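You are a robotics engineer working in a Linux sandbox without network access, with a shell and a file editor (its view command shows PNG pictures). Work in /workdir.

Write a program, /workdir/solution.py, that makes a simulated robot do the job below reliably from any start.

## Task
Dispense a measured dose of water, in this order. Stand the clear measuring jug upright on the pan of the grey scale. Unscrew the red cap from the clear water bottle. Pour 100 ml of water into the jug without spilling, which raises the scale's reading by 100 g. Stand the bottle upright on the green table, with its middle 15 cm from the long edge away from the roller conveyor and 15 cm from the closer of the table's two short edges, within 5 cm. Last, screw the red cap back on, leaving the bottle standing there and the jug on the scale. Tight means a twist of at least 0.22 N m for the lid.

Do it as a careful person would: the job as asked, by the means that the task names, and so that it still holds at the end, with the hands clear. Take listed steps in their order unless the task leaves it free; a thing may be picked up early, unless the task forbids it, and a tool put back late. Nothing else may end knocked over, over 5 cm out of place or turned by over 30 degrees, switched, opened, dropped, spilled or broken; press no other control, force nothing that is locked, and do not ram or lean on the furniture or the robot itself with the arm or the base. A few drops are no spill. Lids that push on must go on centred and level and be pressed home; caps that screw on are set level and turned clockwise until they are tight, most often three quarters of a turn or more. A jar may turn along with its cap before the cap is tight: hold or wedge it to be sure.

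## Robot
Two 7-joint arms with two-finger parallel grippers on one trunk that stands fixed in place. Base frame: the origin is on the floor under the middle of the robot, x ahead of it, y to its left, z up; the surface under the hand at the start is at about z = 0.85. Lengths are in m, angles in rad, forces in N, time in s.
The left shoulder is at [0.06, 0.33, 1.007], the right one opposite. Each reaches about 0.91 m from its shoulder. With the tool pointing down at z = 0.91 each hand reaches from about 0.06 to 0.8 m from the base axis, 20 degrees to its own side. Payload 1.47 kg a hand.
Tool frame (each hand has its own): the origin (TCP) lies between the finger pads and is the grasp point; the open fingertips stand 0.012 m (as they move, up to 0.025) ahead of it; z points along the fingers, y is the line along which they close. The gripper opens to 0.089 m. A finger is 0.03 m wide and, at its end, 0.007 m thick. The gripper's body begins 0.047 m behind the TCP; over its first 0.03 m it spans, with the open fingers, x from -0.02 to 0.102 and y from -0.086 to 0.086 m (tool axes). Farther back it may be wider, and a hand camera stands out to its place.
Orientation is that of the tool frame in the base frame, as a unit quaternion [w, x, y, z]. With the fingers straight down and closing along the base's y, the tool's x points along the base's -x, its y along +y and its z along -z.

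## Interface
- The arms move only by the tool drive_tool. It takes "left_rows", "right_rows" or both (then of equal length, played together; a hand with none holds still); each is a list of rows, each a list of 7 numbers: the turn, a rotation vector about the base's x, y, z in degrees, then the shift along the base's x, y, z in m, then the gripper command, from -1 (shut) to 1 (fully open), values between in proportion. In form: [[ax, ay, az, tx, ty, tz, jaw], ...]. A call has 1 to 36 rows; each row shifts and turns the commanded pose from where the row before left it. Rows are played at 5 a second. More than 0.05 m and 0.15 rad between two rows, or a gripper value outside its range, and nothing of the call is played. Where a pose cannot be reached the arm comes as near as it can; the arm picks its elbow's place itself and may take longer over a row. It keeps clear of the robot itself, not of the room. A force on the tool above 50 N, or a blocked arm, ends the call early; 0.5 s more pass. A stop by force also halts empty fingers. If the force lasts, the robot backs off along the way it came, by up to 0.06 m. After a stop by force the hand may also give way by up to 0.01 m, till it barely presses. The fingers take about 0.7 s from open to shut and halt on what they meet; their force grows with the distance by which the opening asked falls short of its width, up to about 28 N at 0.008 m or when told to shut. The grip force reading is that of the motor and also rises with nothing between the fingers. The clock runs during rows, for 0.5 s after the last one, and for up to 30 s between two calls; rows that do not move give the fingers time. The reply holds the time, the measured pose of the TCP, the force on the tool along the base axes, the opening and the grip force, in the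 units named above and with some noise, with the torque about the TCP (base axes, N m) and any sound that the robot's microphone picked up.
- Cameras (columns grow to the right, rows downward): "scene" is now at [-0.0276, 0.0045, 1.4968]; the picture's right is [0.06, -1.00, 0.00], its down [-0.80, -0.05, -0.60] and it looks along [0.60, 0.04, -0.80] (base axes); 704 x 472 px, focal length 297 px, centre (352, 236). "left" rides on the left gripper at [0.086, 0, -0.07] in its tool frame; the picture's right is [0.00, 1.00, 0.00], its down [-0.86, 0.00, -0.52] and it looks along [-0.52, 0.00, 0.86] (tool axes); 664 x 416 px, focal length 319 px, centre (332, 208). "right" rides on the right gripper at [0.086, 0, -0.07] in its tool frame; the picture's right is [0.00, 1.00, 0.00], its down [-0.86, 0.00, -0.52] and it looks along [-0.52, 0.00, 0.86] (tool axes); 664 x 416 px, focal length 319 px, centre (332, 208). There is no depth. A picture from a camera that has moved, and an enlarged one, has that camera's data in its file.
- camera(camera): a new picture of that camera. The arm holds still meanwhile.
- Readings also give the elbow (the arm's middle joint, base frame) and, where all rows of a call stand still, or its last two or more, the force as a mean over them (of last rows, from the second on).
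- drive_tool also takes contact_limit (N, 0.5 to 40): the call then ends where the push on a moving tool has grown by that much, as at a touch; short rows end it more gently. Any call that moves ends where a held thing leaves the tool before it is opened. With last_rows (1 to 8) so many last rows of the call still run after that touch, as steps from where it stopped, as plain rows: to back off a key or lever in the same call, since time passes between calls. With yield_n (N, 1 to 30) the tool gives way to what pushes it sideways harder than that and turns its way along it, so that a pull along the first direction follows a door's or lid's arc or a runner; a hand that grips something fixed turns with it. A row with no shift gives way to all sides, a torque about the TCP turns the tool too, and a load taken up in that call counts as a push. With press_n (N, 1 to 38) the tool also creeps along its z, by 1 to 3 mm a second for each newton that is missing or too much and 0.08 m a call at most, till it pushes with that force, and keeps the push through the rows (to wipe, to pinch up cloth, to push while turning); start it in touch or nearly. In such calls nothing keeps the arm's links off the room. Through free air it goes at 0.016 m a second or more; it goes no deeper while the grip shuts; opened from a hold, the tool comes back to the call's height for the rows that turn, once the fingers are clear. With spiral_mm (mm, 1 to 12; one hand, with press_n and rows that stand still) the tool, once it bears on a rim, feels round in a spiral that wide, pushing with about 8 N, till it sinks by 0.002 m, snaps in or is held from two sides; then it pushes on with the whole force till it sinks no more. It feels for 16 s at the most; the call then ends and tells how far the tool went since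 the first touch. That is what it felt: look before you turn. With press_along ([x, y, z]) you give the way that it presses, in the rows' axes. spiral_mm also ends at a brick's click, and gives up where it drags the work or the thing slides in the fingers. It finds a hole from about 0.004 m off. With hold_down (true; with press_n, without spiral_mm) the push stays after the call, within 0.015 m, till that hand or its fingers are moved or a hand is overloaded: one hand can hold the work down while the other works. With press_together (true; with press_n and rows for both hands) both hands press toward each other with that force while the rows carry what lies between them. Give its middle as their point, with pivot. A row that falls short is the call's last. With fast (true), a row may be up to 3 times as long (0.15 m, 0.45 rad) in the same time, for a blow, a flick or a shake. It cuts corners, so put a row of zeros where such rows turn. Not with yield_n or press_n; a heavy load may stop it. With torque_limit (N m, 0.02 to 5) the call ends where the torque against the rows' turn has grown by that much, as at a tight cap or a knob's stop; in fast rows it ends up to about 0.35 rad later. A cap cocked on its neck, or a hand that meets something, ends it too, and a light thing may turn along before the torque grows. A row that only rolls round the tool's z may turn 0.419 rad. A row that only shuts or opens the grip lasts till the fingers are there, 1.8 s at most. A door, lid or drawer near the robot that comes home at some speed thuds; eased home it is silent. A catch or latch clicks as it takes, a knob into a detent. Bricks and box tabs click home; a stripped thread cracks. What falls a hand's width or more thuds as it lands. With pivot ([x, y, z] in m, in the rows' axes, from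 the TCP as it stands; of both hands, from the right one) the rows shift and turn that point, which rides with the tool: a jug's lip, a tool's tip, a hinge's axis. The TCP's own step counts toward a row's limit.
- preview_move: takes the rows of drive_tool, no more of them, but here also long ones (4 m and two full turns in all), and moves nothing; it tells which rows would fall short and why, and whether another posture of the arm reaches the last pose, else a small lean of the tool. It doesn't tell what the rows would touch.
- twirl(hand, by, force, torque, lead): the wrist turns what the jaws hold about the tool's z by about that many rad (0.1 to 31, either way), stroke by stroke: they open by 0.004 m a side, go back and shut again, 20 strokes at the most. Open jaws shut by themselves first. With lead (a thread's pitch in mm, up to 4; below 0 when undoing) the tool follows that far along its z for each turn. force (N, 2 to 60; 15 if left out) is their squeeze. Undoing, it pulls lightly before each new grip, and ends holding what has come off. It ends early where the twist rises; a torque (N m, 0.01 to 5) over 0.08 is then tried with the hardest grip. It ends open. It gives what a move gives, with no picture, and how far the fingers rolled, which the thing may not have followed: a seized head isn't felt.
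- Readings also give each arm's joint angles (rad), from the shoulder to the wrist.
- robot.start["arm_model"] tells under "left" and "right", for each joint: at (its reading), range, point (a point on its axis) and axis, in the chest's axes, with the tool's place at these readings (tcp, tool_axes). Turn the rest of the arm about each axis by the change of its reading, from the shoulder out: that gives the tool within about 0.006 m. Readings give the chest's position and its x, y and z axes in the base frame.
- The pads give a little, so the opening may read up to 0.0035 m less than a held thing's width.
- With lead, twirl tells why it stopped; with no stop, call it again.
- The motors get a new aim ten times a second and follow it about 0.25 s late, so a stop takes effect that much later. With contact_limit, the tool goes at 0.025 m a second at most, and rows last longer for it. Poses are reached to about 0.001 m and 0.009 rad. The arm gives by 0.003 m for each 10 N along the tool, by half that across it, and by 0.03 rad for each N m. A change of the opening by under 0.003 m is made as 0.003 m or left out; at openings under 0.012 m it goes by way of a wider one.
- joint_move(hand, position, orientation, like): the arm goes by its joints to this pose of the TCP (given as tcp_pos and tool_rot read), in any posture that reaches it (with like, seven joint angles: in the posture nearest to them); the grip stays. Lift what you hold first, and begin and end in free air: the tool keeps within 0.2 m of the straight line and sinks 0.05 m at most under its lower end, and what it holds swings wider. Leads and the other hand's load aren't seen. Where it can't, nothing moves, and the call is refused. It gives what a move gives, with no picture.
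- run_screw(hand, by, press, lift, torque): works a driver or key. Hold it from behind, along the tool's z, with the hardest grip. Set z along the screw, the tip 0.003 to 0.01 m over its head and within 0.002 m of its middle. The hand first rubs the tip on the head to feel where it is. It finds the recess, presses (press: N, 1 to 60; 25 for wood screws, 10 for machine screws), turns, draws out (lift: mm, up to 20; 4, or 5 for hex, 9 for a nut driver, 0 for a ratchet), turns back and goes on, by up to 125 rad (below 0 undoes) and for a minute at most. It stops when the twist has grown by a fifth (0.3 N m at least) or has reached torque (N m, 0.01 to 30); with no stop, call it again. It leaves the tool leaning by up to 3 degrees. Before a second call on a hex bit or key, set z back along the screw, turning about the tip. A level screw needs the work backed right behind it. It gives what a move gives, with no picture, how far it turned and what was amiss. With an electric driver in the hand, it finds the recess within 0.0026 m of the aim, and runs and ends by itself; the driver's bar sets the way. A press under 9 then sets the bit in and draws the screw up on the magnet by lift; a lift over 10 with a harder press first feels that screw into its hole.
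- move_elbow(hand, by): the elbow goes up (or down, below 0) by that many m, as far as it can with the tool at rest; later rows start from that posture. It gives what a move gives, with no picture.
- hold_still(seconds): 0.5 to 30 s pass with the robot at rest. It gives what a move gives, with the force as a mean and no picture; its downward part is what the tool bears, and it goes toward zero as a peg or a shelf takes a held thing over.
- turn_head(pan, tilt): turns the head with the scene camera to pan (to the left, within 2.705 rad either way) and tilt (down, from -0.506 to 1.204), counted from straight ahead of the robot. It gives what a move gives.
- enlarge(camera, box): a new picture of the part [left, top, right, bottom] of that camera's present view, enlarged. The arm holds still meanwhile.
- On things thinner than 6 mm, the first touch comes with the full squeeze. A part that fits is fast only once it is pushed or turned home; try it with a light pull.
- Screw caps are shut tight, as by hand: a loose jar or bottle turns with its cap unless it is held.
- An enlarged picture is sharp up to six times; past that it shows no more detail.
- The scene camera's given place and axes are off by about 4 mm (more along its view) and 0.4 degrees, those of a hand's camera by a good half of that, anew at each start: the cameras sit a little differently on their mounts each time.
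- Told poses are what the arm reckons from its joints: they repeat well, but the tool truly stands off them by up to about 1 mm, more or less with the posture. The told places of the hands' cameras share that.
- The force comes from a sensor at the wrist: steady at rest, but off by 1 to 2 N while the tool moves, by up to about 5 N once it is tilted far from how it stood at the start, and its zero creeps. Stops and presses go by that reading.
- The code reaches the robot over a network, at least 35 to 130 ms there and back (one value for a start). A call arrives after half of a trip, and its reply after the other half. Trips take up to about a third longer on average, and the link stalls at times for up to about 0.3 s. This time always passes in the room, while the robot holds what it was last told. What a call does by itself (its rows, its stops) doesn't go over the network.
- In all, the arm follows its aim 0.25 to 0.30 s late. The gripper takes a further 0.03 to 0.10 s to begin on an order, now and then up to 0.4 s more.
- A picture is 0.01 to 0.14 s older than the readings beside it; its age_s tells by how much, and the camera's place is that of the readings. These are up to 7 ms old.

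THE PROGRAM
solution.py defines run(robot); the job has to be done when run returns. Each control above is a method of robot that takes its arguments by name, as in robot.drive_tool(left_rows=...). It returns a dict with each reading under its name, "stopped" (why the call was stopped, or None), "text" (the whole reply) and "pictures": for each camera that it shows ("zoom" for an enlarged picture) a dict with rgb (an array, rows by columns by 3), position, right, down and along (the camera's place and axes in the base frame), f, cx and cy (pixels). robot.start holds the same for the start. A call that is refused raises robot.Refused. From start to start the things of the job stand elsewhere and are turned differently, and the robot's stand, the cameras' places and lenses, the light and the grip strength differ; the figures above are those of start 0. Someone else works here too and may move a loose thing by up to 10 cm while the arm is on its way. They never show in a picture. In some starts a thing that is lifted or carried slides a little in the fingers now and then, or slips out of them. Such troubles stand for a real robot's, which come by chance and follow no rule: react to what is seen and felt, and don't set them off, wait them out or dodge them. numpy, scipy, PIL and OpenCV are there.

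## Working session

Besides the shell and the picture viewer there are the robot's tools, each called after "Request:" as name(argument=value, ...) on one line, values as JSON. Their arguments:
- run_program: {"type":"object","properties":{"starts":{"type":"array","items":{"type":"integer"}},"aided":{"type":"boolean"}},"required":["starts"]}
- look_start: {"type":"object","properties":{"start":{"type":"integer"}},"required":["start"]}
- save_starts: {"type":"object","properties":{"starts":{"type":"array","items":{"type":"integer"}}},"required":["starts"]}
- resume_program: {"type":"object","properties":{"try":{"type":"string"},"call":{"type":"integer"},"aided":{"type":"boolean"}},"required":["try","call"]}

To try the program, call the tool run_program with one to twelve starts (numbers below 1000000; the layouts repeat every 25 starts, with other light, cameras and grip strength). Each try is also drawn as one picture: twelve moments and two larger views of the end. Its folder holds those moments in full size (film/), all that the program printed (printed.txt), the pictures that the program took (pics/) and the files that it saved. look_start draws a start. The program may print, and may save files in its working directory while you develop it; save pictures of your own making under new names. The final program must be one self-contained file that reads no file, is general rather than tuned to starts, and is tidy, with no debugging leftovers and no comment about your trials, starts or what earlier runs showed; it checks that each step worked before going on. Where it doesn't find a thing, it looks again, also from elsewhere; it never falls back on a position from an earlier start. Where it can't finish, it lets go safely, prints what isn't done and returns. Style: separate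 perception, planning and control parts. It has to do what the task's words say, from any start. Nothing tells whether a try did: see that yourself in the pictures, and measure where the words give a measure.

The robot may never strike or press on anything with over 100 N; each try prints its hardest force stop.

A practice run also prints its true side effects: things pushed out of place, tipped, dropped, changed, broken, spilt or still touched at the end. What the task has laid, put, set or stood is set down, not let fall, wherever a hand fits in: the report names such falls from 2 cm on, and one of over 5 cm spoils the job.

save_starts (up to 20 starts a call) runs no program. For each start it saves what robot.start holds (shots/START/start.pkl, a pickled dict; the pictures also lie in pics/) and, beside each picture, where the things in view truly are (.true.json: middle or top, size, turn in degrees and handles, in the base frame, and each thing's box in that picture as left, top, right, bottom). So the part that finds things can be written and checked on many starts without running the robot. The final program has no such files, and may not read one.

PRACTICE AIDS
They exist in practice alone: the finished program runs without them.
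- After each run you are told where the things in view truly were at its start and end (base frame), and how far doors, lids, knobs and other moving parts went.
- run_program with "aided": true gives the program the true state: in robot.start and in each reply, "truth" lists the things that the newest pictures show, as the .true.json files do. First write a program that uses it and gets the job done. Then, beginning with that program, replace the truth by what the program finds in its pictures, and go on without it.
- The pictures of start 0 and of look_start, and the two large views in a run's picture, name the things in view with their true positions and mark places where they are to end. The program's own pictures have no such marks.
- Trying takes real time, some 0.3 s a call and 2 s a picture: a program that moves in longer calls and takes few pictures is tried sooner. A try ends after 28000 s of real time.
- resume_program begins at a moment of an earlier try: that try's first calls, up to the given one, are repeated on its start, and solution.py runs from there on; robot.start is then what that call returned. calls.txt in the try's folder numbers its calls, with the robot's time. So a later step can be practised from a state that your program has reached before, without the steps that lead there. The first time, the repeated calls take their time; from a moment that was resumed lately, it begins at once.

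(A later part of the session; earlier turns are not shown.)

```bash
cd /workdir; f(){ grep -v "hold_still\|REST\|read_disp" | sed 's/ q\[[^]]*\]//' | cut -c1-170; }; sed -n '/HOOK/,$p' runs/026_start109/log.txt | grep -v "truth cap" | f | head -60
```

```text
HOOK loosened left
145 t=259.2 drive_tool left_rows=17 | [0.6214, -0.1325, 1.0348] F[0.1, 0.3, -5.6] T[0.51, -0.07, -0.03] w0.0716
      truth bottle [0.607, -0.178, 1.007] 36.0 53  INHAND [0.0545 0.0083 0.0034]
146 t=None enlarge camera=right box=[395, 113, 544, 262]
      truth bottle [0.607, -0.178, 1.008] 36.0 53  INHAND [0.0541 0.0073 0.0034]
    bottle_slide -> None
147 t=None enlarge camera=scene box=[343, 108, 407, 172]
    bottle_slide -> None
148 t=264.3 drive_tool left_rows=21 | [0.6215, -0.1337, 1.0373] F[0.0, 0.3, -5.6] T[0.52, -0.07, -0.03] w0.0716
      truth bottle [0.607, -0.18, 1.012] 34.0 56  INHAND [0.0539 0.0086 0.0034]
150 t=None enlarge camera=right box=[304, 103, 374, 173]
152 t=None enlarge camera=right box=[304, 103, 374, 173]
    DASH 74.48 3.0s kept 690 -> missing 100.0
153 t=None enlarge camera=right box=[395, 114, 542, 261]
    bottle_slide -> None
154 t=None enlarge camera=scene box=[343, 109, 407, 173]
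    bottle_slide -> [ 0.0203  0.     -0.0664]
== exception in pour Setback('the bottle has slid too far in the fingers')
== clear_up
== free_hands
== withdraw
155 t=270.4 joint_move hand=right | [0.2798, -0.4604, 1.2697] F[0.3, 0.6, 0.0] T[-0.09, 0.06, 0.0] w0.034
      truth bottle [0.606, -0.181, 1.011] 34.0 56  INHAND [0.0545 0.0081 0.0031]
      truth bottle [0.607, -0.181, 1.012] 34.0 56  INHAND [0.0542 0.0078 0.0037]
157 t=277.5 drive_tool left_rows=26 | [0.5925, -0.165, 1.0566] F[0.0, 0.5, -5.9] T[-0.15, 0.1, -0.04] w0.0684
      truth jug [0.64, 0.01, 0.94] -179.0 0 
      truth bottle [0.593, -0.154, 0.995] 48.0 20  INHAND [0.0615 0.0108 0.0045]
158 t=279.8 drive_tool left_rows=16 contact_limit=3.0 | [0.5926, -0.1662, 1.0351] F[0.6, -0.5, -2.8] T[-0.22, -0.01, -0.05] w0.0684 {'stopped': "stopped in row 8 (left ha
      truth bottle [0.593, -0.155, 0.974] 48.0 20  INHAND [0.061  0.0111 0.0043]
159 t=281.2 drive_tool left_rows=3 | [0.5924, -0.1652, 1.0352] F[0.2, 0.3, 0.5] T[0.01, 0.07, -0.05] w0.088
      truth bottle [0.585, -0.157, 0.973] 49.0 22 
== withdraw
160 t=284.4 drive_tool left_rows=12 | [0.4959, -0.1404, 1.275] F[0.3, 0.3, 0.5] T[0.0, 0.07, -0.05] w0.088
161 t=289.0 joint_move hand=left | [0.2806, 0.4597, 1.27] F[-0.2, 0.4, 0.1] T[-0.06, -0.03, 0.02] w0.088
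163 t=None enlarge camera=scene box=[293, 156, 397, 259]
    find_scale -> S(P([0.6487 0.0213 0.85  ] z[0. 0. 1.] yaw 90 tilt 0) q=0.74)
164 t=None enlarge camera=scene box=[365, 81, 495, 211]
    find_bottle -> None
165 t=None camera camera=scene
    find_bottle -> None
166 t=291.9 turn_head pan=0.3 tilt=0.85
167 t=None camera camera=scene
168 t=None enlarge camera=scene box=[467, 99, 607, 240]
    find_bottle -> None
169 t=None camera camera=scene
    find_bottle -> None
170 t=293.7 turn_head pan=-0.3 tilt=0.85
171 t=None camera camera=scene
172 t=None enlarge camera=scene box=[265, 77, 394, 205]
    find_bottle -> None
173 t=None camera camera=scene
    find_bottle -> None
174 t=296.2 joint_move hand=left | [0.3608, 0.1003, 1.3505] F[0.0, 0.3, 0.3] T[-0.02, 0.02, -0.02] w0.088
176 t=None enlarge camera=left box=[337, 0, 527, 172]
    find_bottle -> None
177 t=None camera camera=left
    find_bottle -> [ 0.5631 -0.1864  0.85  ]
178 t=299.7 joint_move hand=left | [0.2797, 0.4607, 1.2698] F[-0.1, 0.2, -0.1] T[-0.03, 0.01, 0.01] w0.088
180 t=302.1 turn_head pan=0.0 tilt=0.85
181 t=None camera camera=scene
```

```bash
cd /workdir; ls; ls dev dev/parts; wc -l dev/parts/*.py; cat dev/build.sh; cat dev/ed.py
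```

```text
__pycache__
dev
pics
runs
shots
solution.py
start0
dev:
armlib.py
build.sh
capl.sh
devlog.py
e1.py
e2.py
e3.py
e4.py
e5.py
e6.py
ed.py
explib.py
hooks.py
inhand.py
kin.py
layouts.py
ld.py
mont.py
parts
parts_v1
parts_v2
pour.py
resume.py
slides.py
t1.py
t10.py
t11.py
t12.py
t13.py
t2.py
t20.py
t21.py
t22.py
t3.py
t4.py
t5.py
t6.py
t7.py
t8.py
t9.py
vis.py
x1.py
x2.py
x3.py
x4.py
x5.py
x6.py

dev/parts:
00_head.py
10_perception.py
11_red.py
12_display.py
20_planning.py
21_doser.py
30_rig.py
31_lookout.py
32_steps.py
  131 dev/parts/00_head.py
  345 dev/parts/10_perception.py
  162 dev/parts/11_red.py
   73 dev/parts/12_display.py
  561 dev/parts/20_planning.py
   35 dev/parts/21_doser.py
  228 dev/parts/30_rig.py
   95 dev/parts/31_lookout.py
  455 dev/parts/32_steps.py
 2085 total
#!/bin/bash
# build.sh [dev]
cd /workdir; cat dev/parts/*.py > solution.py; [ "$1" = dev ] && cat dev/devlog.py >> solution.py
python -m py_compile solution.py && wc -l solution.py
def edit(p):
    global s,path
    path='/workdir/dev/parts/'+p; s=open(path).read()
def done(): open(path,'w').write(s)
def rep(a,b,new):
    global s
    i=s.index(a); j=s.index(b,i) if b else len(s); s=s[:i]+new+s[j:]
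def sub(a,b):
    global s
    assert a in s, a
    s=s.replace(a,b)
```

```bash
cd /workdir; cat dev/parts/00_head.py dev/parts/20_planning.py
```

```text
"""Dispense 100 ml of water from a screw-cap bottle into a jug on a scale.

The left hand stands the jug on the scale, then holds the bottle from the side and
pours.  The right hand turns the cap from above, and its camera reads the scale.

The file has three parts: perception (pictures to poses and readings), planning
(poses to grasps and paths) and control (the robot and the steps of the job).
Lengths are in m and angles in rad, in the robot's base frame.
"""
import copy
import itertools
from dataclasses import dataclass

import cv2
import numpy as np
from scipy.optimize import least_squares
from scipy.spatial.transform import Rotation

# The job.
DOSE_G = 100.0
GOAL_INSET = 0.15               # of the bottle's middle from the two table edges
CAP_TORQUE = 0.36               # N m, with a margin over the 0.22 that counts as tight

# Shapes of the things.  Heights count from each thing's own foot.
TABLE_Z, TABLE_THICKNESS = 0.85, 0.025
WORK_DEPTH, WORK_WIDTH = 0.55, 0.80     # of the part of the table that the job uses
# Boxes to keep out of, from the table's corner: its back, the machine, the loose tubes.
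EQUIPMENT_ZONES = [((0.55, 0.0, 0.0), (1.0, 2.0, 0.25)), ((0.455, 0.52, 0.0), (1.0, 2.0, 0.16))]
CLUTTER_ZONE = ((0.0, 0.66, 0.0), (1.0, 2.0, 0.04))
SCALE_SIZE = (0.22, 0.17, 0.018)    # the scale's x points to the end with the display
PAN_CENTRE = (-0.018, 0.0, 0.018)
DISPLAY_CENTRE, DISPLAY_SIZE = (0.087, 0.005, 0.018), (0.024, 0.060)
BUTTON_CENTRE, BUTTON_RADIUS = (0.086, 0.056, 0.020), 0.009
JUG_HEIGHT, JUG_FOOT_RADIUS, JUG_RIM_RADIUS = 0.145, 0.0485, 0.0585
JUG_FLARE = (JUG_RIM_RADIUS - JUG_FOOT_RADIUS) / JUG_HEIGHT
HANDLE_REACH = 0.0965           # the jug's x points to its handle, away from the spout
BOTTLE_HEIGHT, BOTTLE_RADIUS, MOUTH_RADIUS = 0.243, 0.038, 0.0135
BOTTLE_MASS_G = 40.0
BOTTLE_PROFILE = np.array([(0.0, 0.038), (0.165, 0.038), (0.212, 0.018),
                           (0.222, 0.018), (0.223, 0.0135), (0.243, 0.0135)])
CAP_RADIUS, CAP_LENGTH = 0.0175, 0.022
CAP_SEAT = 0.224                # the height of the shut cap's lower edge on the bottle
CAP_REST = 0.004                # how much higher it rests before it is turned
CAP_PROFILE = np.array([(0.0, 0.0176), (0.0207, 0.0169), (0.0216, 0.0165), (0.022, 0.0156)])
BAND_PROFILE = np.array([(0.2185, 0.0174), (0.2225, 0.0174)])      # it stays on the neck

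UP = np.array([0.0, 0.0, 1.0])


class JobError(Exception):
    """A step cannot be finished."""


class Setback(Exception):
    """Something went otherwise than planned; the step has to look and try again."""


def unit(vector):
    return vector / np.linalg.norm(vector, axis=-1, keepdims=True)


def heading_vector(angle):
    return np.array([np.cos(angle), np.sin(angle), 0.0])


def heading_of(vector):
    return float(np.arctan2(vector[1], vector[0]))


def wrap(angle):
    return (angle + np.pi) % (2 * np.pi) - np.pi


def flat_distance(a, b):
    return float(np.hypot(a[0] - b[0], a[1] - b[1]))


def turn(axis, angle):
    """The rotation matrix about a unit axis."""
    x, y, z = axis
    cross = np.array([[0.0, -z, y], [z, 0.0, -x], [-y, x, 0.0]])
    return np.eye(3) + np.sin(angle) * cross + (1.0 - np.cos(angle)) * cross @ cross


def rotation_vector(matrix):
    return Rotation.from_matrix(matrix).as_rotvec()


@dataclass
class Pose:
    """A place p and a rotation R, whose columns are the frame's axes."""
    p: np.ndarray
    R: np.ndarray

    def __matmul__(self, other):
        return Pose(self.p + self.R @ other.p, self.R @ other.R)

    def apply(self, points):
        return np.asarray(points) @ self.R.T + self.p

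    def inverse(self):
        return Pose(-self.R.T @ self.p, self.R.T)

    def shifted(self, shift):
        return Pose(self.p + shift, self.R)

    def turned(self, axis, angle, about):
        rotation = turn(axis, angle)
        return Pose(about + rotation @ (self.p - about), rotation @ self.R)

    def towards(self, other, share):
        twist = Rotation.from_rotvec(share * rotation_vector(other.R @ self.R.T))
        return Pose(self.p + share * (other.p - self.p), twist.as_matrix() @ self.R)

    def gap(self, other):
        """The distance and the angle to another pose."""
        return (float(np.linalg.norm(other.p - self.p)),
                float(np.linalg.norm(rotation_vector(other.R @ self.R.T))))

    @property
    def tilt(self):
        return float(np.arccos(np.clip(self.R[2, 2], -1.0, 1.0)))

    @property
    def yaw(self):
        return heading_of(self.R[:, 0])


def standing(place, z, yaw=0.0):
    return Pose(np.array([place[0], place[1], z]), turn(UP, yaw))


# ======================================================================================
# Planning
# ======================================================================================

CRUISE_Z = 1.17                 # a hand above this height clears all that is on the table
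JUG_LIFT, BOTTLE_LIFT = 0.04, 0.025     # how high they are carried over the table
FULL_OPENING = 0.089
PINCH_OPENING, PINCH_STANDOFF = 0.042, 0.06     # at the jug's rim
BOTTLE_GRIP_HEIGHT, BOTTLE_GRIP_PITCH = 0.115, np.radians(6.0)
CAP_OPENING = 0.06
CAP_GRIP_HEIGHT = 0.030         # of the TCP over the cap's lower edge
SIGHTING_HEIGHT = 0.06          # of the right hand over its place on the shut cap


def tool_rotation(heading, pitch, roll=0.0):
    """Fingers towards a heading and pitched down; without roll the camera is on top."""
    along = np.cos(pitch) * heading_vector(heading) - np.sin(pitch) * UP
    camera_side = np.sin(pitch) * heading_vector(heading) + np.cos(pitch) * UP
    return np.c_[camera_side, np.cross(along, camera_side), along] @ turn(UP, roll)


def backed_off(tool, distance):
    return tool.shifted(-distance * tool.R[:, 2])


def in_steps(waypoints, step, turn_step):
    """The poses after the first along straight moves between waypoints, in small steps."""
    poses = []
    for start, end in zip(waypoints, waypoints[1:]):
        distance, angle = start.gap(end)
        count = int(np.ceil(max(distance / step, angle / turn_step, 1.0)))
        poses += [start.towards(end, (k + 1) / count) for k in range(count)]
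    return poses


# ---- Arms and obstacles --------------------------------------------------------------

class ArmModel:
    """One arm's kinematics, as the robot tells them."""

    JOINT_MARGIN, WRIST_REACH = 0.15, 0.638
    SEEDS = [(0.5, 0.0, 0.0, 1.5, 0.0, 1.3, roll) for roll in (0.0, 2.0, -2.0)]
    SIDEWAYS_SEEDS = [(1.1, -0.4, -0.1, 2.2, -1.7, 0.8, -1.4)]

    def __init__(self, model, chest):
        self.readings = np.array(model["at"], float)
        self.limits = np.array(model["range"], float) + [self.JOINT_MARGIN, -self.JOINT_MARGIN]
        self.points = chest.apply(model["point"])
        self.axes = unit(np.array(model["axis"], float)) @ chest.R.T
        tool_axes = Rotation.from_matrix(np.array(model["tool_axes"]).T).as_matrix()
        self.tool = chest @ Pose(np.array(model["tcp"], float), tool_axes)
        self.shoulder = self.points[0]
        self.side = float(np.sign(self.shoulder[1]))
        other_shoulder = standing(self.shoulder * [1.0, -1.0, 1.0], 0.0)
        self.rest_of_robot = [Solid(chest, (-0.5, -0.2, -1.0), (-0.11, 0.2, 0.7)),
                              cylinder(other_shoulder, 0.12, 0.0, 1.4)]

    def forward(self, joints):
        """The tool's pose, and a point and the axis of each joint."""
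        moved, points, axes = Pose(np.zeros(3), np.eye(3)), [], []
        for point, axis, angle in zip(self.points, self.axes, joints - self.readings):
            points.append(moved.p + moved.R @ point)
            axes.append(moved.R @ axis)
            moved = moved.turned(axes[-1], angle, points[-1])
        return moved @ self.tool, np.array(points), np.array(axes)

    def inverse(self, target, seed, iterations=12):
        """Joint angles near a seed that reach a pose with ease; None if there are none."""
        joints = np.array(seed, float)
        for _ in range(iterations):
            tool, points, axes = self.forward(joints)
            error = np.r_[target.p - tool.p, 0.3 * rotation_vector(target.R @ tool.R.T)]
            if np.linalg.norm(error) < 0.001:
                stretch = np.linalg.norm(points[5] - self.shoulder)
                return joints if stretch < self.WRIST_REACH else None
            jacobian = np.r_[np.cross(axes, tool.p - points).T, 0.3 * axes.T]
            change = jacobian.T @ np.linalg.solve(jacobian @ jacobian.T + 1e-4 * np.eye(6), error)
            joints = np.clip(joints + change / max(1.0, np.abs(change).max() / 0.4), *self.limits.T)
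        return None

    def posture(self, target, seeds=None):
        for seed in seeds or self.SEEDS:
            joints = self.inverse(target, seed, iterations=40)
            if joints is not None:
                return joints
        return None

    def follow(self, joints, poses):
        """The joint angles at each of a row of close poses; None if one is out of reach."""
        postures = []
        for pose in poses:
            joints = self.inverse(pose, joints)
            if joints is None:
                return None
            postures.append(joints)
        return postures

    def spheres(self, postures):
        """Rows of x, y, z and radius that cover the forearm in each posture."""
        shares = np.linspace(0.0, 1.0, 7)[:, None]
        joints = [self.forward(posture)[1] for posture in postures]
        centres = np.concatenate([at[3] + shares * (at[5] - at[3]) for at in joints])
        return np.c_[centres, np.full(len(centres), 0.06)]


def hand_spheres(tools, opening):
    """Rows of x, y, z and radius that cover the hand and its camera at each tool pose."""
    half = opening / 2
    rows = [(0, 0, -0.11, 0.045), (0, 0, -0.15, 0.042), (0, 0, -0.19, 0.045),
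            (0, 0, -0.24, 0.05), (-0.045, 0, -0.12, 0.026), (0.05, 0, -0.09, 0.025),
            (0.092, 0, -0.08, 0.022)]
    for side in (1, -1):
        rows += [(0, side * (half + 0.003), 0.005, 0.017), (0, side * (half + 0.01), -0.03, 0.018),
                 (0, side * (half + 0.021), -0.065, 0.024), (0, side * 0.025, -0.072, 0.026)]
    return placed_spheres(tools, np.array(rows))


def placed_spheres(poses, spheres):
    return np.concatenate([np.c_[pose.apply(spheres[:, :3]), spheres[:, 3]] for pose in poses])


def as_spheres(points, radius):
    return np.c_[points, np.full(len(points), radius)]


JUG_SPHERES = as_spheres(np.r_[
    turned_shape([(z, JUG_FOOT_RADIUS + JUG_FLARE * z) for z in (0.0, 0.07, JUG_HEIGHT)])[::4],
    [(HANDLE_REACH, 0.0, z) for z in (0.04, 0.08, 0.125)], [(-0.07, 0.0, JUG_HEIGHT)]], 0.004)
BOTTLE_SPHERES = as_spheres(turned_shape(
    [(z, np.interp(z, *BOTTLE_PROFILE.T)) for z in np.linspace(0, BOTTLE_HEIGHT, 10)])[::6], 0.002)


@dataclass
class Solid:
    """A box, or a cylinder about z, between two corners in a frame."""
    frame: Pose
    low: tuple
    high: tuple
    is_round: bool = False

    def distance(self, points):
        middle, half = np.add(self.high, self.low) / 2, np.subtract(self.high, self.low) / 2
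        beyond = np.abs(self.frame.inverse().apply(points) - middle)
        if self.is_round:
            beyond = np.c_[np.hypot(beyond[:, 0], beyond[:, 1]), beyond[:, 2]]
            half = half[1:]
        beyond = beyond - half
        return np.linalg.norm(np.maximum(beyond, 0), axis=1) + np.minimum(beyond.max(axis=1), 0)


def cylinder(frame, radius, low, high):
    return Solid(frame, (-radius, -radius, low), (radius, radius, high), is_round=True)


def clearance(spheres, solids):
    return min(float((solid.distance(spheres[:, :3]) - spheres[:, 3]).min()) for solid in solids)


def passing_cost(gap):
    """The cost of passing something at a distance; infinite where it would touch."""
    return np.inf if gap < 0.004 else 60.0 * max(0.0, 0.035 - gap)


def crowding(spheres, solids):
    return sum(passing_cost(clearance(spheres, [solid])) for solid in solids)


@dataclass
class Scene:
    """Where things were last seen."""
    table: Pose
    scale: Pose = None
    jug: Pose = None
    bottle: Pose = None
    capped: bool = True

    @property
    def work_area(self):
        x, y, _ = self.table.p
        return (x - 0.01, x + WORK_DEPTH), (y - 0.01, y + WORK_WIDTH)

    @property
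    def pan(self):
        return self.scale.apply(PAN_CENTRE)

    @property
    def goal(self):
        return self.table.apply([GOAL_INSET, GOAL_INSET, 0.0])

    @property
    def jug_is_on_pan(self):
        return self.jug.tilt < 0.1 and flat_distance(self.jug.p, self.pan) < 0.025

    @property
    def bottle_is_in_place(self):
        return flat_distance(self.bottle.p, self.goal) < 0.035

    def distance_to_scale(self, place):
        return float(self.scale_solid().distance([[place[0], place[1], TABLE_Z + 0.01]])[0])

    def level_at(self, place):
        """The height of what a thing stands on there: the scale or the table."""
        return self.pan[2] if self.distance_to_scale(place) < 0.0 else TABLE_Z

    def equipment(self):
        return [Solid(self.table, low, high) for low, high in EQUIPMENT_ZONES]

    def scale_solid(self):
        x, y, _ = np.array(SCALE_SIZE) / 2
        return Solid(self.scale, (-x, -y, 0.0), (x, y, 0.021))

    def surfaces(self):
        return [Solid(self.table, (0.0, 0.0, -0.8), (1.0, 2.0, 0.0)),
                Solid(self.table, *CLUTTER_ZONE), self.scale_solid()]

    def jug_solids(self):
        return [cylinder(self.jug, JUG_RIM_RADIUS, 0.0, JUG_HEIGHT),
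                Solid(self.jug, (-0.072, -0.012, 0.125), (0.0, 0.012, JUG_HEIGHT)),
                Solid(self.jug, (0.0, -0.011, 0.035), (HANDLE_REACH + 0.006, 0.011, 0.137))]

    def bottle_solids(self):
        return [cylinder(self.bottle, BOTTLE_RADIUS, 0.0, 0.19),
                cylinder(self.bottle, 0.025, 0.19, CAP_SEAT + CAP_LENGTH)]


@dataclass
class Route:
    """Waypoints of a tool, with the joint angles at the first and the last."""
    waypoints: list
    first_joints: np.ndarray
    last_joints: np.ndarray
    cost: float

    def backwards(self):
        return Route(self.waypoints[::-1], self.last_joints, self.first_joints, self.cost)


def checked_route(arm, joints, waypoints, opening, solids):
    """The route from the given joint angles on; None where it is blocked or out of reach."""
    poses = [waypoints[0]] + in_steps(waypoints, 0.03, 0.2)
    cost = crowding(hand_spheres(poses, opening), solids)
    postures = arm.follow(joints, poses) if np.isfinite(cost) else None
    if postures is None:
        return None
    cost += crowding(arm.spheres(postures), solids + arm.rest_of_robot)
    return Route(waypoints, postures[0], postures[-1], cost) if np.isfinite(cost) else None


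def cheapest(candidates, patience=4):
    """The cheapest of the first few candidates that exist; None if none does."""
    found = itertools.islice((item for item in candidates if item is not None), patience)
    return min(found, key=lambda item: item.cost, default=None)


def exit_waypoints(arm, tool, distance, opening, pull):
    """From a grasp back along the fingers, then up, and by pull towards the shoulder."""
    clear = backed_off(tool, distance)
    spheres = hand_spheres([clear], opening)
    rise = max(0.0, CRUISE_Z - (spheres[:, 2] - spheres[:, 3]).min()) * UP
    inward = unit((arm.shoulder - clear.p) * [1.0, 1.0, 0.0])
    return [tool, clear, clear.shifted(rise + pull * inward)]


def way_out(arm, joints, tool, distance, opening, solids):
    """A route from a grasp to the cruising height; None if there is none."""
    exits = (exit_waypoints(arm, tool, distance, opening, pull) for pull in (0, 0.05, 0.1, -0.05))
    return cheapest((checked_route(arm, joints, way, opening, solids) for way in exits), 1)


def detours(start, end):
    """Polylines from one place to another, the shorter ones first."""
    across = heading_vector(heading_of(end - start) + np.pi / 2)
    yield [start, end]
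    for offset in (0.05, -0.05, 0.1, -0.1, 0.16, -0.16):
        for share in (0.5, 0.1, 0.9):
            yield [start, start + share * (end - start) + offset * across, end]


@dataclass
class Load:
    """A carried thing: its spheres, the opening that holds it and the height to carry it at."""
    spheres: np.ndarray
    opening: float
    lift: float

    @property
    def middle(self):
        return self.spheres[:, 2].max() / 2 * UP


JUG_LOAD = Load(JUG_SPHERES, PINCH_OPENING, JUG_LIFT)
BOTTLE_LOAD = Load(BOTTLE_SPHERES, 2 * BOTTLE_RADIUS, BOTTLE_LIFT)


def carried_poses(load, start, end, line):
    """A load's poses from start to end, its middle along a line, low over the table."""
    lengths = np.r_[0.0, np.cumsum([flat_distance(a, b) + 1e-6 for a, b in zip(line, line[1:])])]
    poses = []
    for share in np.union1d(np.linspace(0.0, 1.0, 9), lengths / lengths[-1]):
        rotation = start.towards(end, share).R
        place = [np.interp(share * lengths[-1], lengths, axis) for axis in np.transpose(line)]
        foot = np.array(place) - rotation @ load.middle
        foot[2] = TABLE_Z + load.lift - (load.spheres[:, :3] @ rotation[2]).min()
        poses.append(Pose(foot, rotation))
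    return poses


def carry_route(arm, joints, load, grip, start, end, surfaces, obstacles):
    """The tool's route that lifts a load, takes it round obstacles and holds it over end."""
    near = min(0.02, clearance(placed_spheres([start, end], load.spheres), obstacles) - 0.002)

    def along(line):
        poses = carried_poses(load, start, end, line)
        gap = clearance(placed_spheres(poses, load.spheres), obstacles)
        route = gap > near and checked_route(arm, joints, [pose @ grip for pose in [start] + poses],
                                             load.opening, surfaces + obstacles)
        if not route:
            return None
        route.cost += passing_cost(max(gap, 0.005)) + 2.0 * sum(map(flat_distance, line, line[1:]))
        return route

    return cheapest(map(along, detours(start.apply(load.middle), end.apply(load.middle))))


# ---- The jug -------------------------------------------------------------------------

def jug_pinch(azimuth, lean, facing):
    """The tool's pose in the jug's frame with one finger inside the wall and one outside.

    The camera looks round the rim one way or the other, and the hand leans back from it.
    """
    outward = heading_vector(azimuth)
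    height = JUG_HEIGHT - np.interp(lean, np.radians([25, 40, 55]), [0.023, 0.012, 0.002])
    place = (JUG_FOOT_RADIUS + JUG_FLARE * height - 0.001) * outward + height * UP
    flare = turn(heading_vector(azimuth + np.pi / 2), np.arctan(JUG_FLARE))
    return Pose(place, flare @ tool_rotation(azimuth + facing * np.pi / 2, np.pi / 2 - lean))


def places_on_pan(arm, scene, grip):
    """Poses of the jug on the pan that keep its handle off the display and the pouring side.

    Those come first at which the hand points away from its shoulder.
    """
    yaws = scene.scale.yaw + np.radians(np.r_[np.arange(60, 121, 15), np.arange(-135, -59, 15)])
    reach = heading_of(scene.pan - arm.shoulder)
    yaws = sorted(yaws, key=lambda yaw: abs(wrap(yaw + grip.yaw - reach)))
    return [standing(scene.pan, scene.pan[2], yaw) for yaw in yaws[:5]]


def places_on_table(arm, scene, grip):
    """Free poses near a lying jug to stand it up in, the hand pointing away from its shoulder."""
    solids = [scene.scale_solid(), Solid(scene.table, *CLUTTER_ZONE)]
    solids += scene.equipment() + scene.bottle_solids()
    middle = scene.jug.apply(JUG_LOAD.middle)
    places = [middle] + [middle + shift for radius in (0.05, 0.1) for shift in circle(radius, 0, 8)]
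    places = [place for place in places if scene.table.inverse().apply(place)[:2].min() > 0.08]
    poses = [standing(place, TABLE_Z, heading_of(place - arm.shoulder) - grip.yaw + swing)
             for place in places for swing in (0.0, 0.6, -0.6)]
    return [pose for pose in poses
            if clearance(placed_spheres([pose], JUG_SPHERES), solids) > 0.03][:9]


def jug_delivery(arm, joints, scene, grip):
    """The route that holds the gripped jug over the pan; one that lay, upright over the table."""
    surfaces, obstacles = scene.surfaces(), scene.equipment() + scene.bottle_solids()

    def to(end):
        down = arm.posture(end @ grip)
        if down is None or not way_out(arm, down, end @ grip, PINCH_STANDOFF, PINCH_OPENING,
                                       obstacles):
            return None
        route = carry_route(arm, joints, JUG_LOAD, grip, scene.jug, end, surfaces, obstacles)
        if route:
            route.cost += 0.2 * scene.jug.gap(end)[1]
        return route

    places = places_on_pan if scene.jug.tilt < 0.5 else places_on_table
    return cheapest(map(to, places(arm, scene, grip)), patience=2)


@dataclass
class JugGrasp:
    side: str
    grip: Pose
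    approach: Route
    cost: float


def plan_jug_grasp(arms, scene):
    """A pinch on the jug's rim, clear of spout and handle, from which it can be delivered."""
    solids = scene.surfaces() + scene.equipment() + scene.bottle_solids()
    leans = np.radians([10, 25, 40] if scene.jug.tilt < 0.5 else [25, 40, 55])
    options = []
    for side, degrees, way, lean, facing in itertools.product(
            arms, range(45, 136, 15), (1, -1), leans, (1, -1)):
        grip = jug_pinch(way * np.radians(degrees), lean, facing)
        tool = scene.jug @ grip
        spheres = hand_spheres([tool, backed_off(tool, PINCH_STANDOFF)], PINCH_OPENING)
        wrist = backed_off(tool, 0.25).p - arms[side].shoulder
        swing = abs(wrap(tool.yaw - heading_of(wrist)))
        cost = (crowding(spheres, solids) + 4.0 * abs(np.linalg.norm(wrist) - 0.45)
                + 0.3 * swing + abs(lean - np.radians(22)) + 0.002 * abs(degrees - 90)
                + 3.0 * max(0.0, tool.R[2, 2] + 0.7))
        if np.isfinite(cost):
            options.append((cost, side, grip))

    def grasp(option):
        cost, side, grip = option
        arm, tool = arms[side], scene.jug @ grip
        joints = arm.posture(tool)
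        leave = joints is not None and way_out(arm, joints, tool, PINCH_STANDOFF, PINCH_OPENING,
                                               solids)
        carry = leave and jug_delivery(arm, joints, scene, grip)
        if not carry:
            return None
        return JugGrasp(side, grip, leave.backwards(), cost + leave.cost + carry.cost)

    return cheapest(map(grasp, sorted(options, key=lambda option: option[0])))


# ---- The bottle ----------------------------------------------------------------------

# The tool in the frame of the held bottle, whose x is the way that the fingers point.  The
# camera hangs below, which leaves the room over the cap to the other hand.
BOTTLE_GRIP = Pose(BOTTLE_GRIP_HEIGHT * UP, tool_rotation(0.0, BOTTLE_GRIP_PITCH, np.pi))
LIP = np.array([0.0, MOUTH_RADIUS, BOTTLE_HEIGHT])      # the bottle is tipped to its left
BOTTLE_STANDOFF = 0.10
MAX_TILT = np.radians(104.0)
POURER_SPHERES = np.r_[hand_spheres([BOTTLE_GRIP], 2 * BOTTLE_RADIUS), BOTTLE_SPHERES,
                       [(0.0, np.interp(z, *BOTTLE_PROFILE.T), z, 0.0)
                        for z in np.linspace(0.0, BOTTLE_HEIGHT, 120)]]


def plan_bottle_grasp(arm, scene):
    """The approach to a grasp round the bottle's body.

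    It begins in a roomy place, where the arm can take up the posture that pouring needs.
    """
    solids = scene.surfaces() + scene.equipment() + scene.jug_solids()
    reach = heading_of(scene.bottle.p - arm.shoulder)
    ready = standing((0.45, 0.0), CRUISE_Z, np.radians(-10.0)) @ BOTTLE_GRIP
    joints = arm.posture(ready, arm.SIDEWAYS_SEEDS)

    def approach(degrees, standoff):
        tool = standing(scene.bottle.p, TABLE_Z, reach + np.radians(degrees)) @ BOTTLE_GRIP
        way = [ready] + exit_waypoints(arm, tool, standoff, FULL_OPENING, 0.0)[::-1]
        route = checked_route(arm, joints, way, FULL_OPENING, solids)
        if route:
            route.cost += 0.005 * abs(degrees - 30)
        return route

    return cheapest(approach(degrees, standoff) for standoff in (BOTTLE_STANDOFF, 0.07)
                    for degrees in (30, 40, 22, 50, 60, 70, 14, 80, 90, 5))


def bottle_route(arm, joints, scene, grip, start, end):
    """The route that carries the upright bottle to a pose over end."""
    return carry_route(arm, joints, BOTTLE_LOAD, grip, start, end, scene.surfaces(),
                       scene.equipment() + scene.jug_solids() + [scene.scale_solid()])


def plan_bottle_return(arm, joints, scene, grip, bottle):
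    """The route that holds the bottle over its place, with room left to take the hand away."""
    reach = heading_of(scene.goal - arm.shoulder)

    def at_heading(degrees):
        end = standing(scene.goal, TABLE_Z, reach + np.radians(degrees))
        route = bottle_route(arm, joints, scene, grip, bottle, end)
        leave = route and way_out(arm, route.last_joints, route.waypoints[-1], BOTTLE_STANDOFF,
                                  FULL_OPENING, scene.jug_solids())
        return route if leave else None

    return cheapest(map(at_heading, (30, 22, 40, 14, 50)), patience=1)


def pouring_pose(jug, heading, tilt):
    """The bottle's pose at a tilt: its lip comes in over the jug, the rest clears the rim."""
    rotation = turn(UP, heading) @ turn((-1.0, 0.0, 0.0), tilt)
    past_rim = np.interp(tilt, np.radians([0.0, 55.0]), [-0.11, 0.04])
    lip = (past_rim - JUG_RIM_RADIUS) * heading_vector(heading + np.pi / 2)
    spheres = placed_spheres([Pose(lip - rotation @ LIP, rotation)], POURER_SPHERES)
    undersides = spheres[:, 2] - spheres[:, 3]
    beside = np.hypot(spheres[:, 0], spheres[:, 1]) - spheres[:, 3] - JUG_RIM_RADIUS - 0.014
    over_jug = jug.p[2] + JUG_HEIGHT + 0.016 - (undersides + 4.0 * np.maximum(beside, 0.0)).min()
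    over_table = TABLE_Z + BOTTLE_LIFT + 0.02 * min(1.0, tilt / 0.3) - undersides.min()
    return Pose(np.r_[jug.p[:2], max(over_jug, over_table)] + lip - rotation @ LIP, rotation)


def tilting_path(jug, heading, grip, start, end):
    """The tool's poses that take the bottle on from one tilt to another."""
    count = max(1, int(np.ceil(abs(end - start) / np.radians(3.4))))
    return [pouring_pose(jug, heading, tilt) @ grip
            for tilt in np.linspace(start, end, count + 1)[1:]]


def plan_pour(arm, joints, scene, grip, bottle):
    """The heading to pour at, and the route that takes the bottle beside the jug."""
    solids = scene.surfaces() + scene.equipment() + scene.jug_solids()
    reach = heading_of(scene.jug.p - arm.shoulder)
    for degrees in (14, 22, 6, 30, 38, -2):
        heading = reach + np.radians(degrees)
        route = bottle_route(arm, joints, scene, grip, bottle, pouring_pose(scene.jug, heading, 0))
        tilting = tilting_path(scene.jug, heading, grip, 0.0, MAX_TILT)
        if route and checked_route(arm, route.last_joints, tilting, BOTTLE_LOAD.opening, solids):
            return heading, route
    return None


def water_kept(tilts):
    """The grams of water that stay in the bottle at each tilt."""
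    step = 0.002
    x, y, z = np.meshgrid(*[np.arange(-0.039, 0.04, step)] * 2, np.arange(0.003, BOTTLE_HEIGHT, step))
    within = np.hypot(x, y) < np.interp(z, *BOTTLE_PROFILE.T) - 0.001
    y, z = y[within] - LIP[1], z[within] - LIP[2]
    return np.array([np.clip(0.5 + (y * np.sin(tilt) - z * np.cos(tilt)) / step, 0, 1).sum()
                     for tilt in tilts]) * step ** 3 * 1e6


# The tool in the frame of the cap, whose origin is the middle of its lower edge.
CAP_GRIP = Pose(CAP_GRIP_HEIGHT * UP, tool_rotation(0.0, np.pi / 2))


def over_neck(foot, heading, height, grip=CAP_GRIP):
    """The tool's pose that has the cap level, at a height over its seat on the bottle."""
    return standing(foot, foot[2] + CAP_SEAT + height, heading) @ grip


def free_place(scene):
    """A pose on the table, on the right hand's side, as far as can be from the things."""
    places = scene.table.apply(level_grid((0.08, 0.3), (0.06, 0.3), 0.03, 0.0).reshape(-1, 3))
    solids = scene.jug_solids() + scene.bottle_solids() + [scene.scale_solid()]
    room = np.min([solid.distance(places + 0.01 * UP) for solid in solids], axis=0)
    return standing(places[np.argmax(room)], TABLE_Z)


def plan_cap_grasp(arm, scene, cap):
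    """The route down to a cap on the table, or to its place there."""
    solids = (scene.equipment() + scene.jug_solids() + scene.bottle_solids()
              + [scene.scale_solid()])
    reach = heading_of(cap.p - arm.shoulder)

    def at_heading(degrees):
        tool = standing(cap.p, TABLE_Z, reach + np.radians(degrees)) @ CAP_GRIP
        joints = arm.posture(tool)
        leave = joints is not None and way_out(arm, joints, tool, PINCH_STANDOFF, CAP_OPENING, solids)
        return leave.backwards() if leave else None

    return cheapest(map(at_heading, (0, 30, -30, 60, -60, 90, -90, 135, -135)))


def reading_poses(arm, scene, mount):
    """Tool poses, with joint angles, from which the hand's camera sees display and jug."""
    for back, aside, height, heading in ((0.12, 0.02, 0.5, 40), (0.18, 0.04, 0.5, 40),
                                         (0.05, 0.05, 0.48, 40), (0.22, 0.0, 0.5, 30)):
        rotation = tool_rotation(np.radians(heading), np.radians(55.0))
        camera = scene.scale.apply(np.add(PAN_CENTRE, (aside, back, height)))
        tool = Pose(camera - rotation @ mount, rotation)
        joints = arm.posture(tool)
        if joints is not None:
            yield tool, joints
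```

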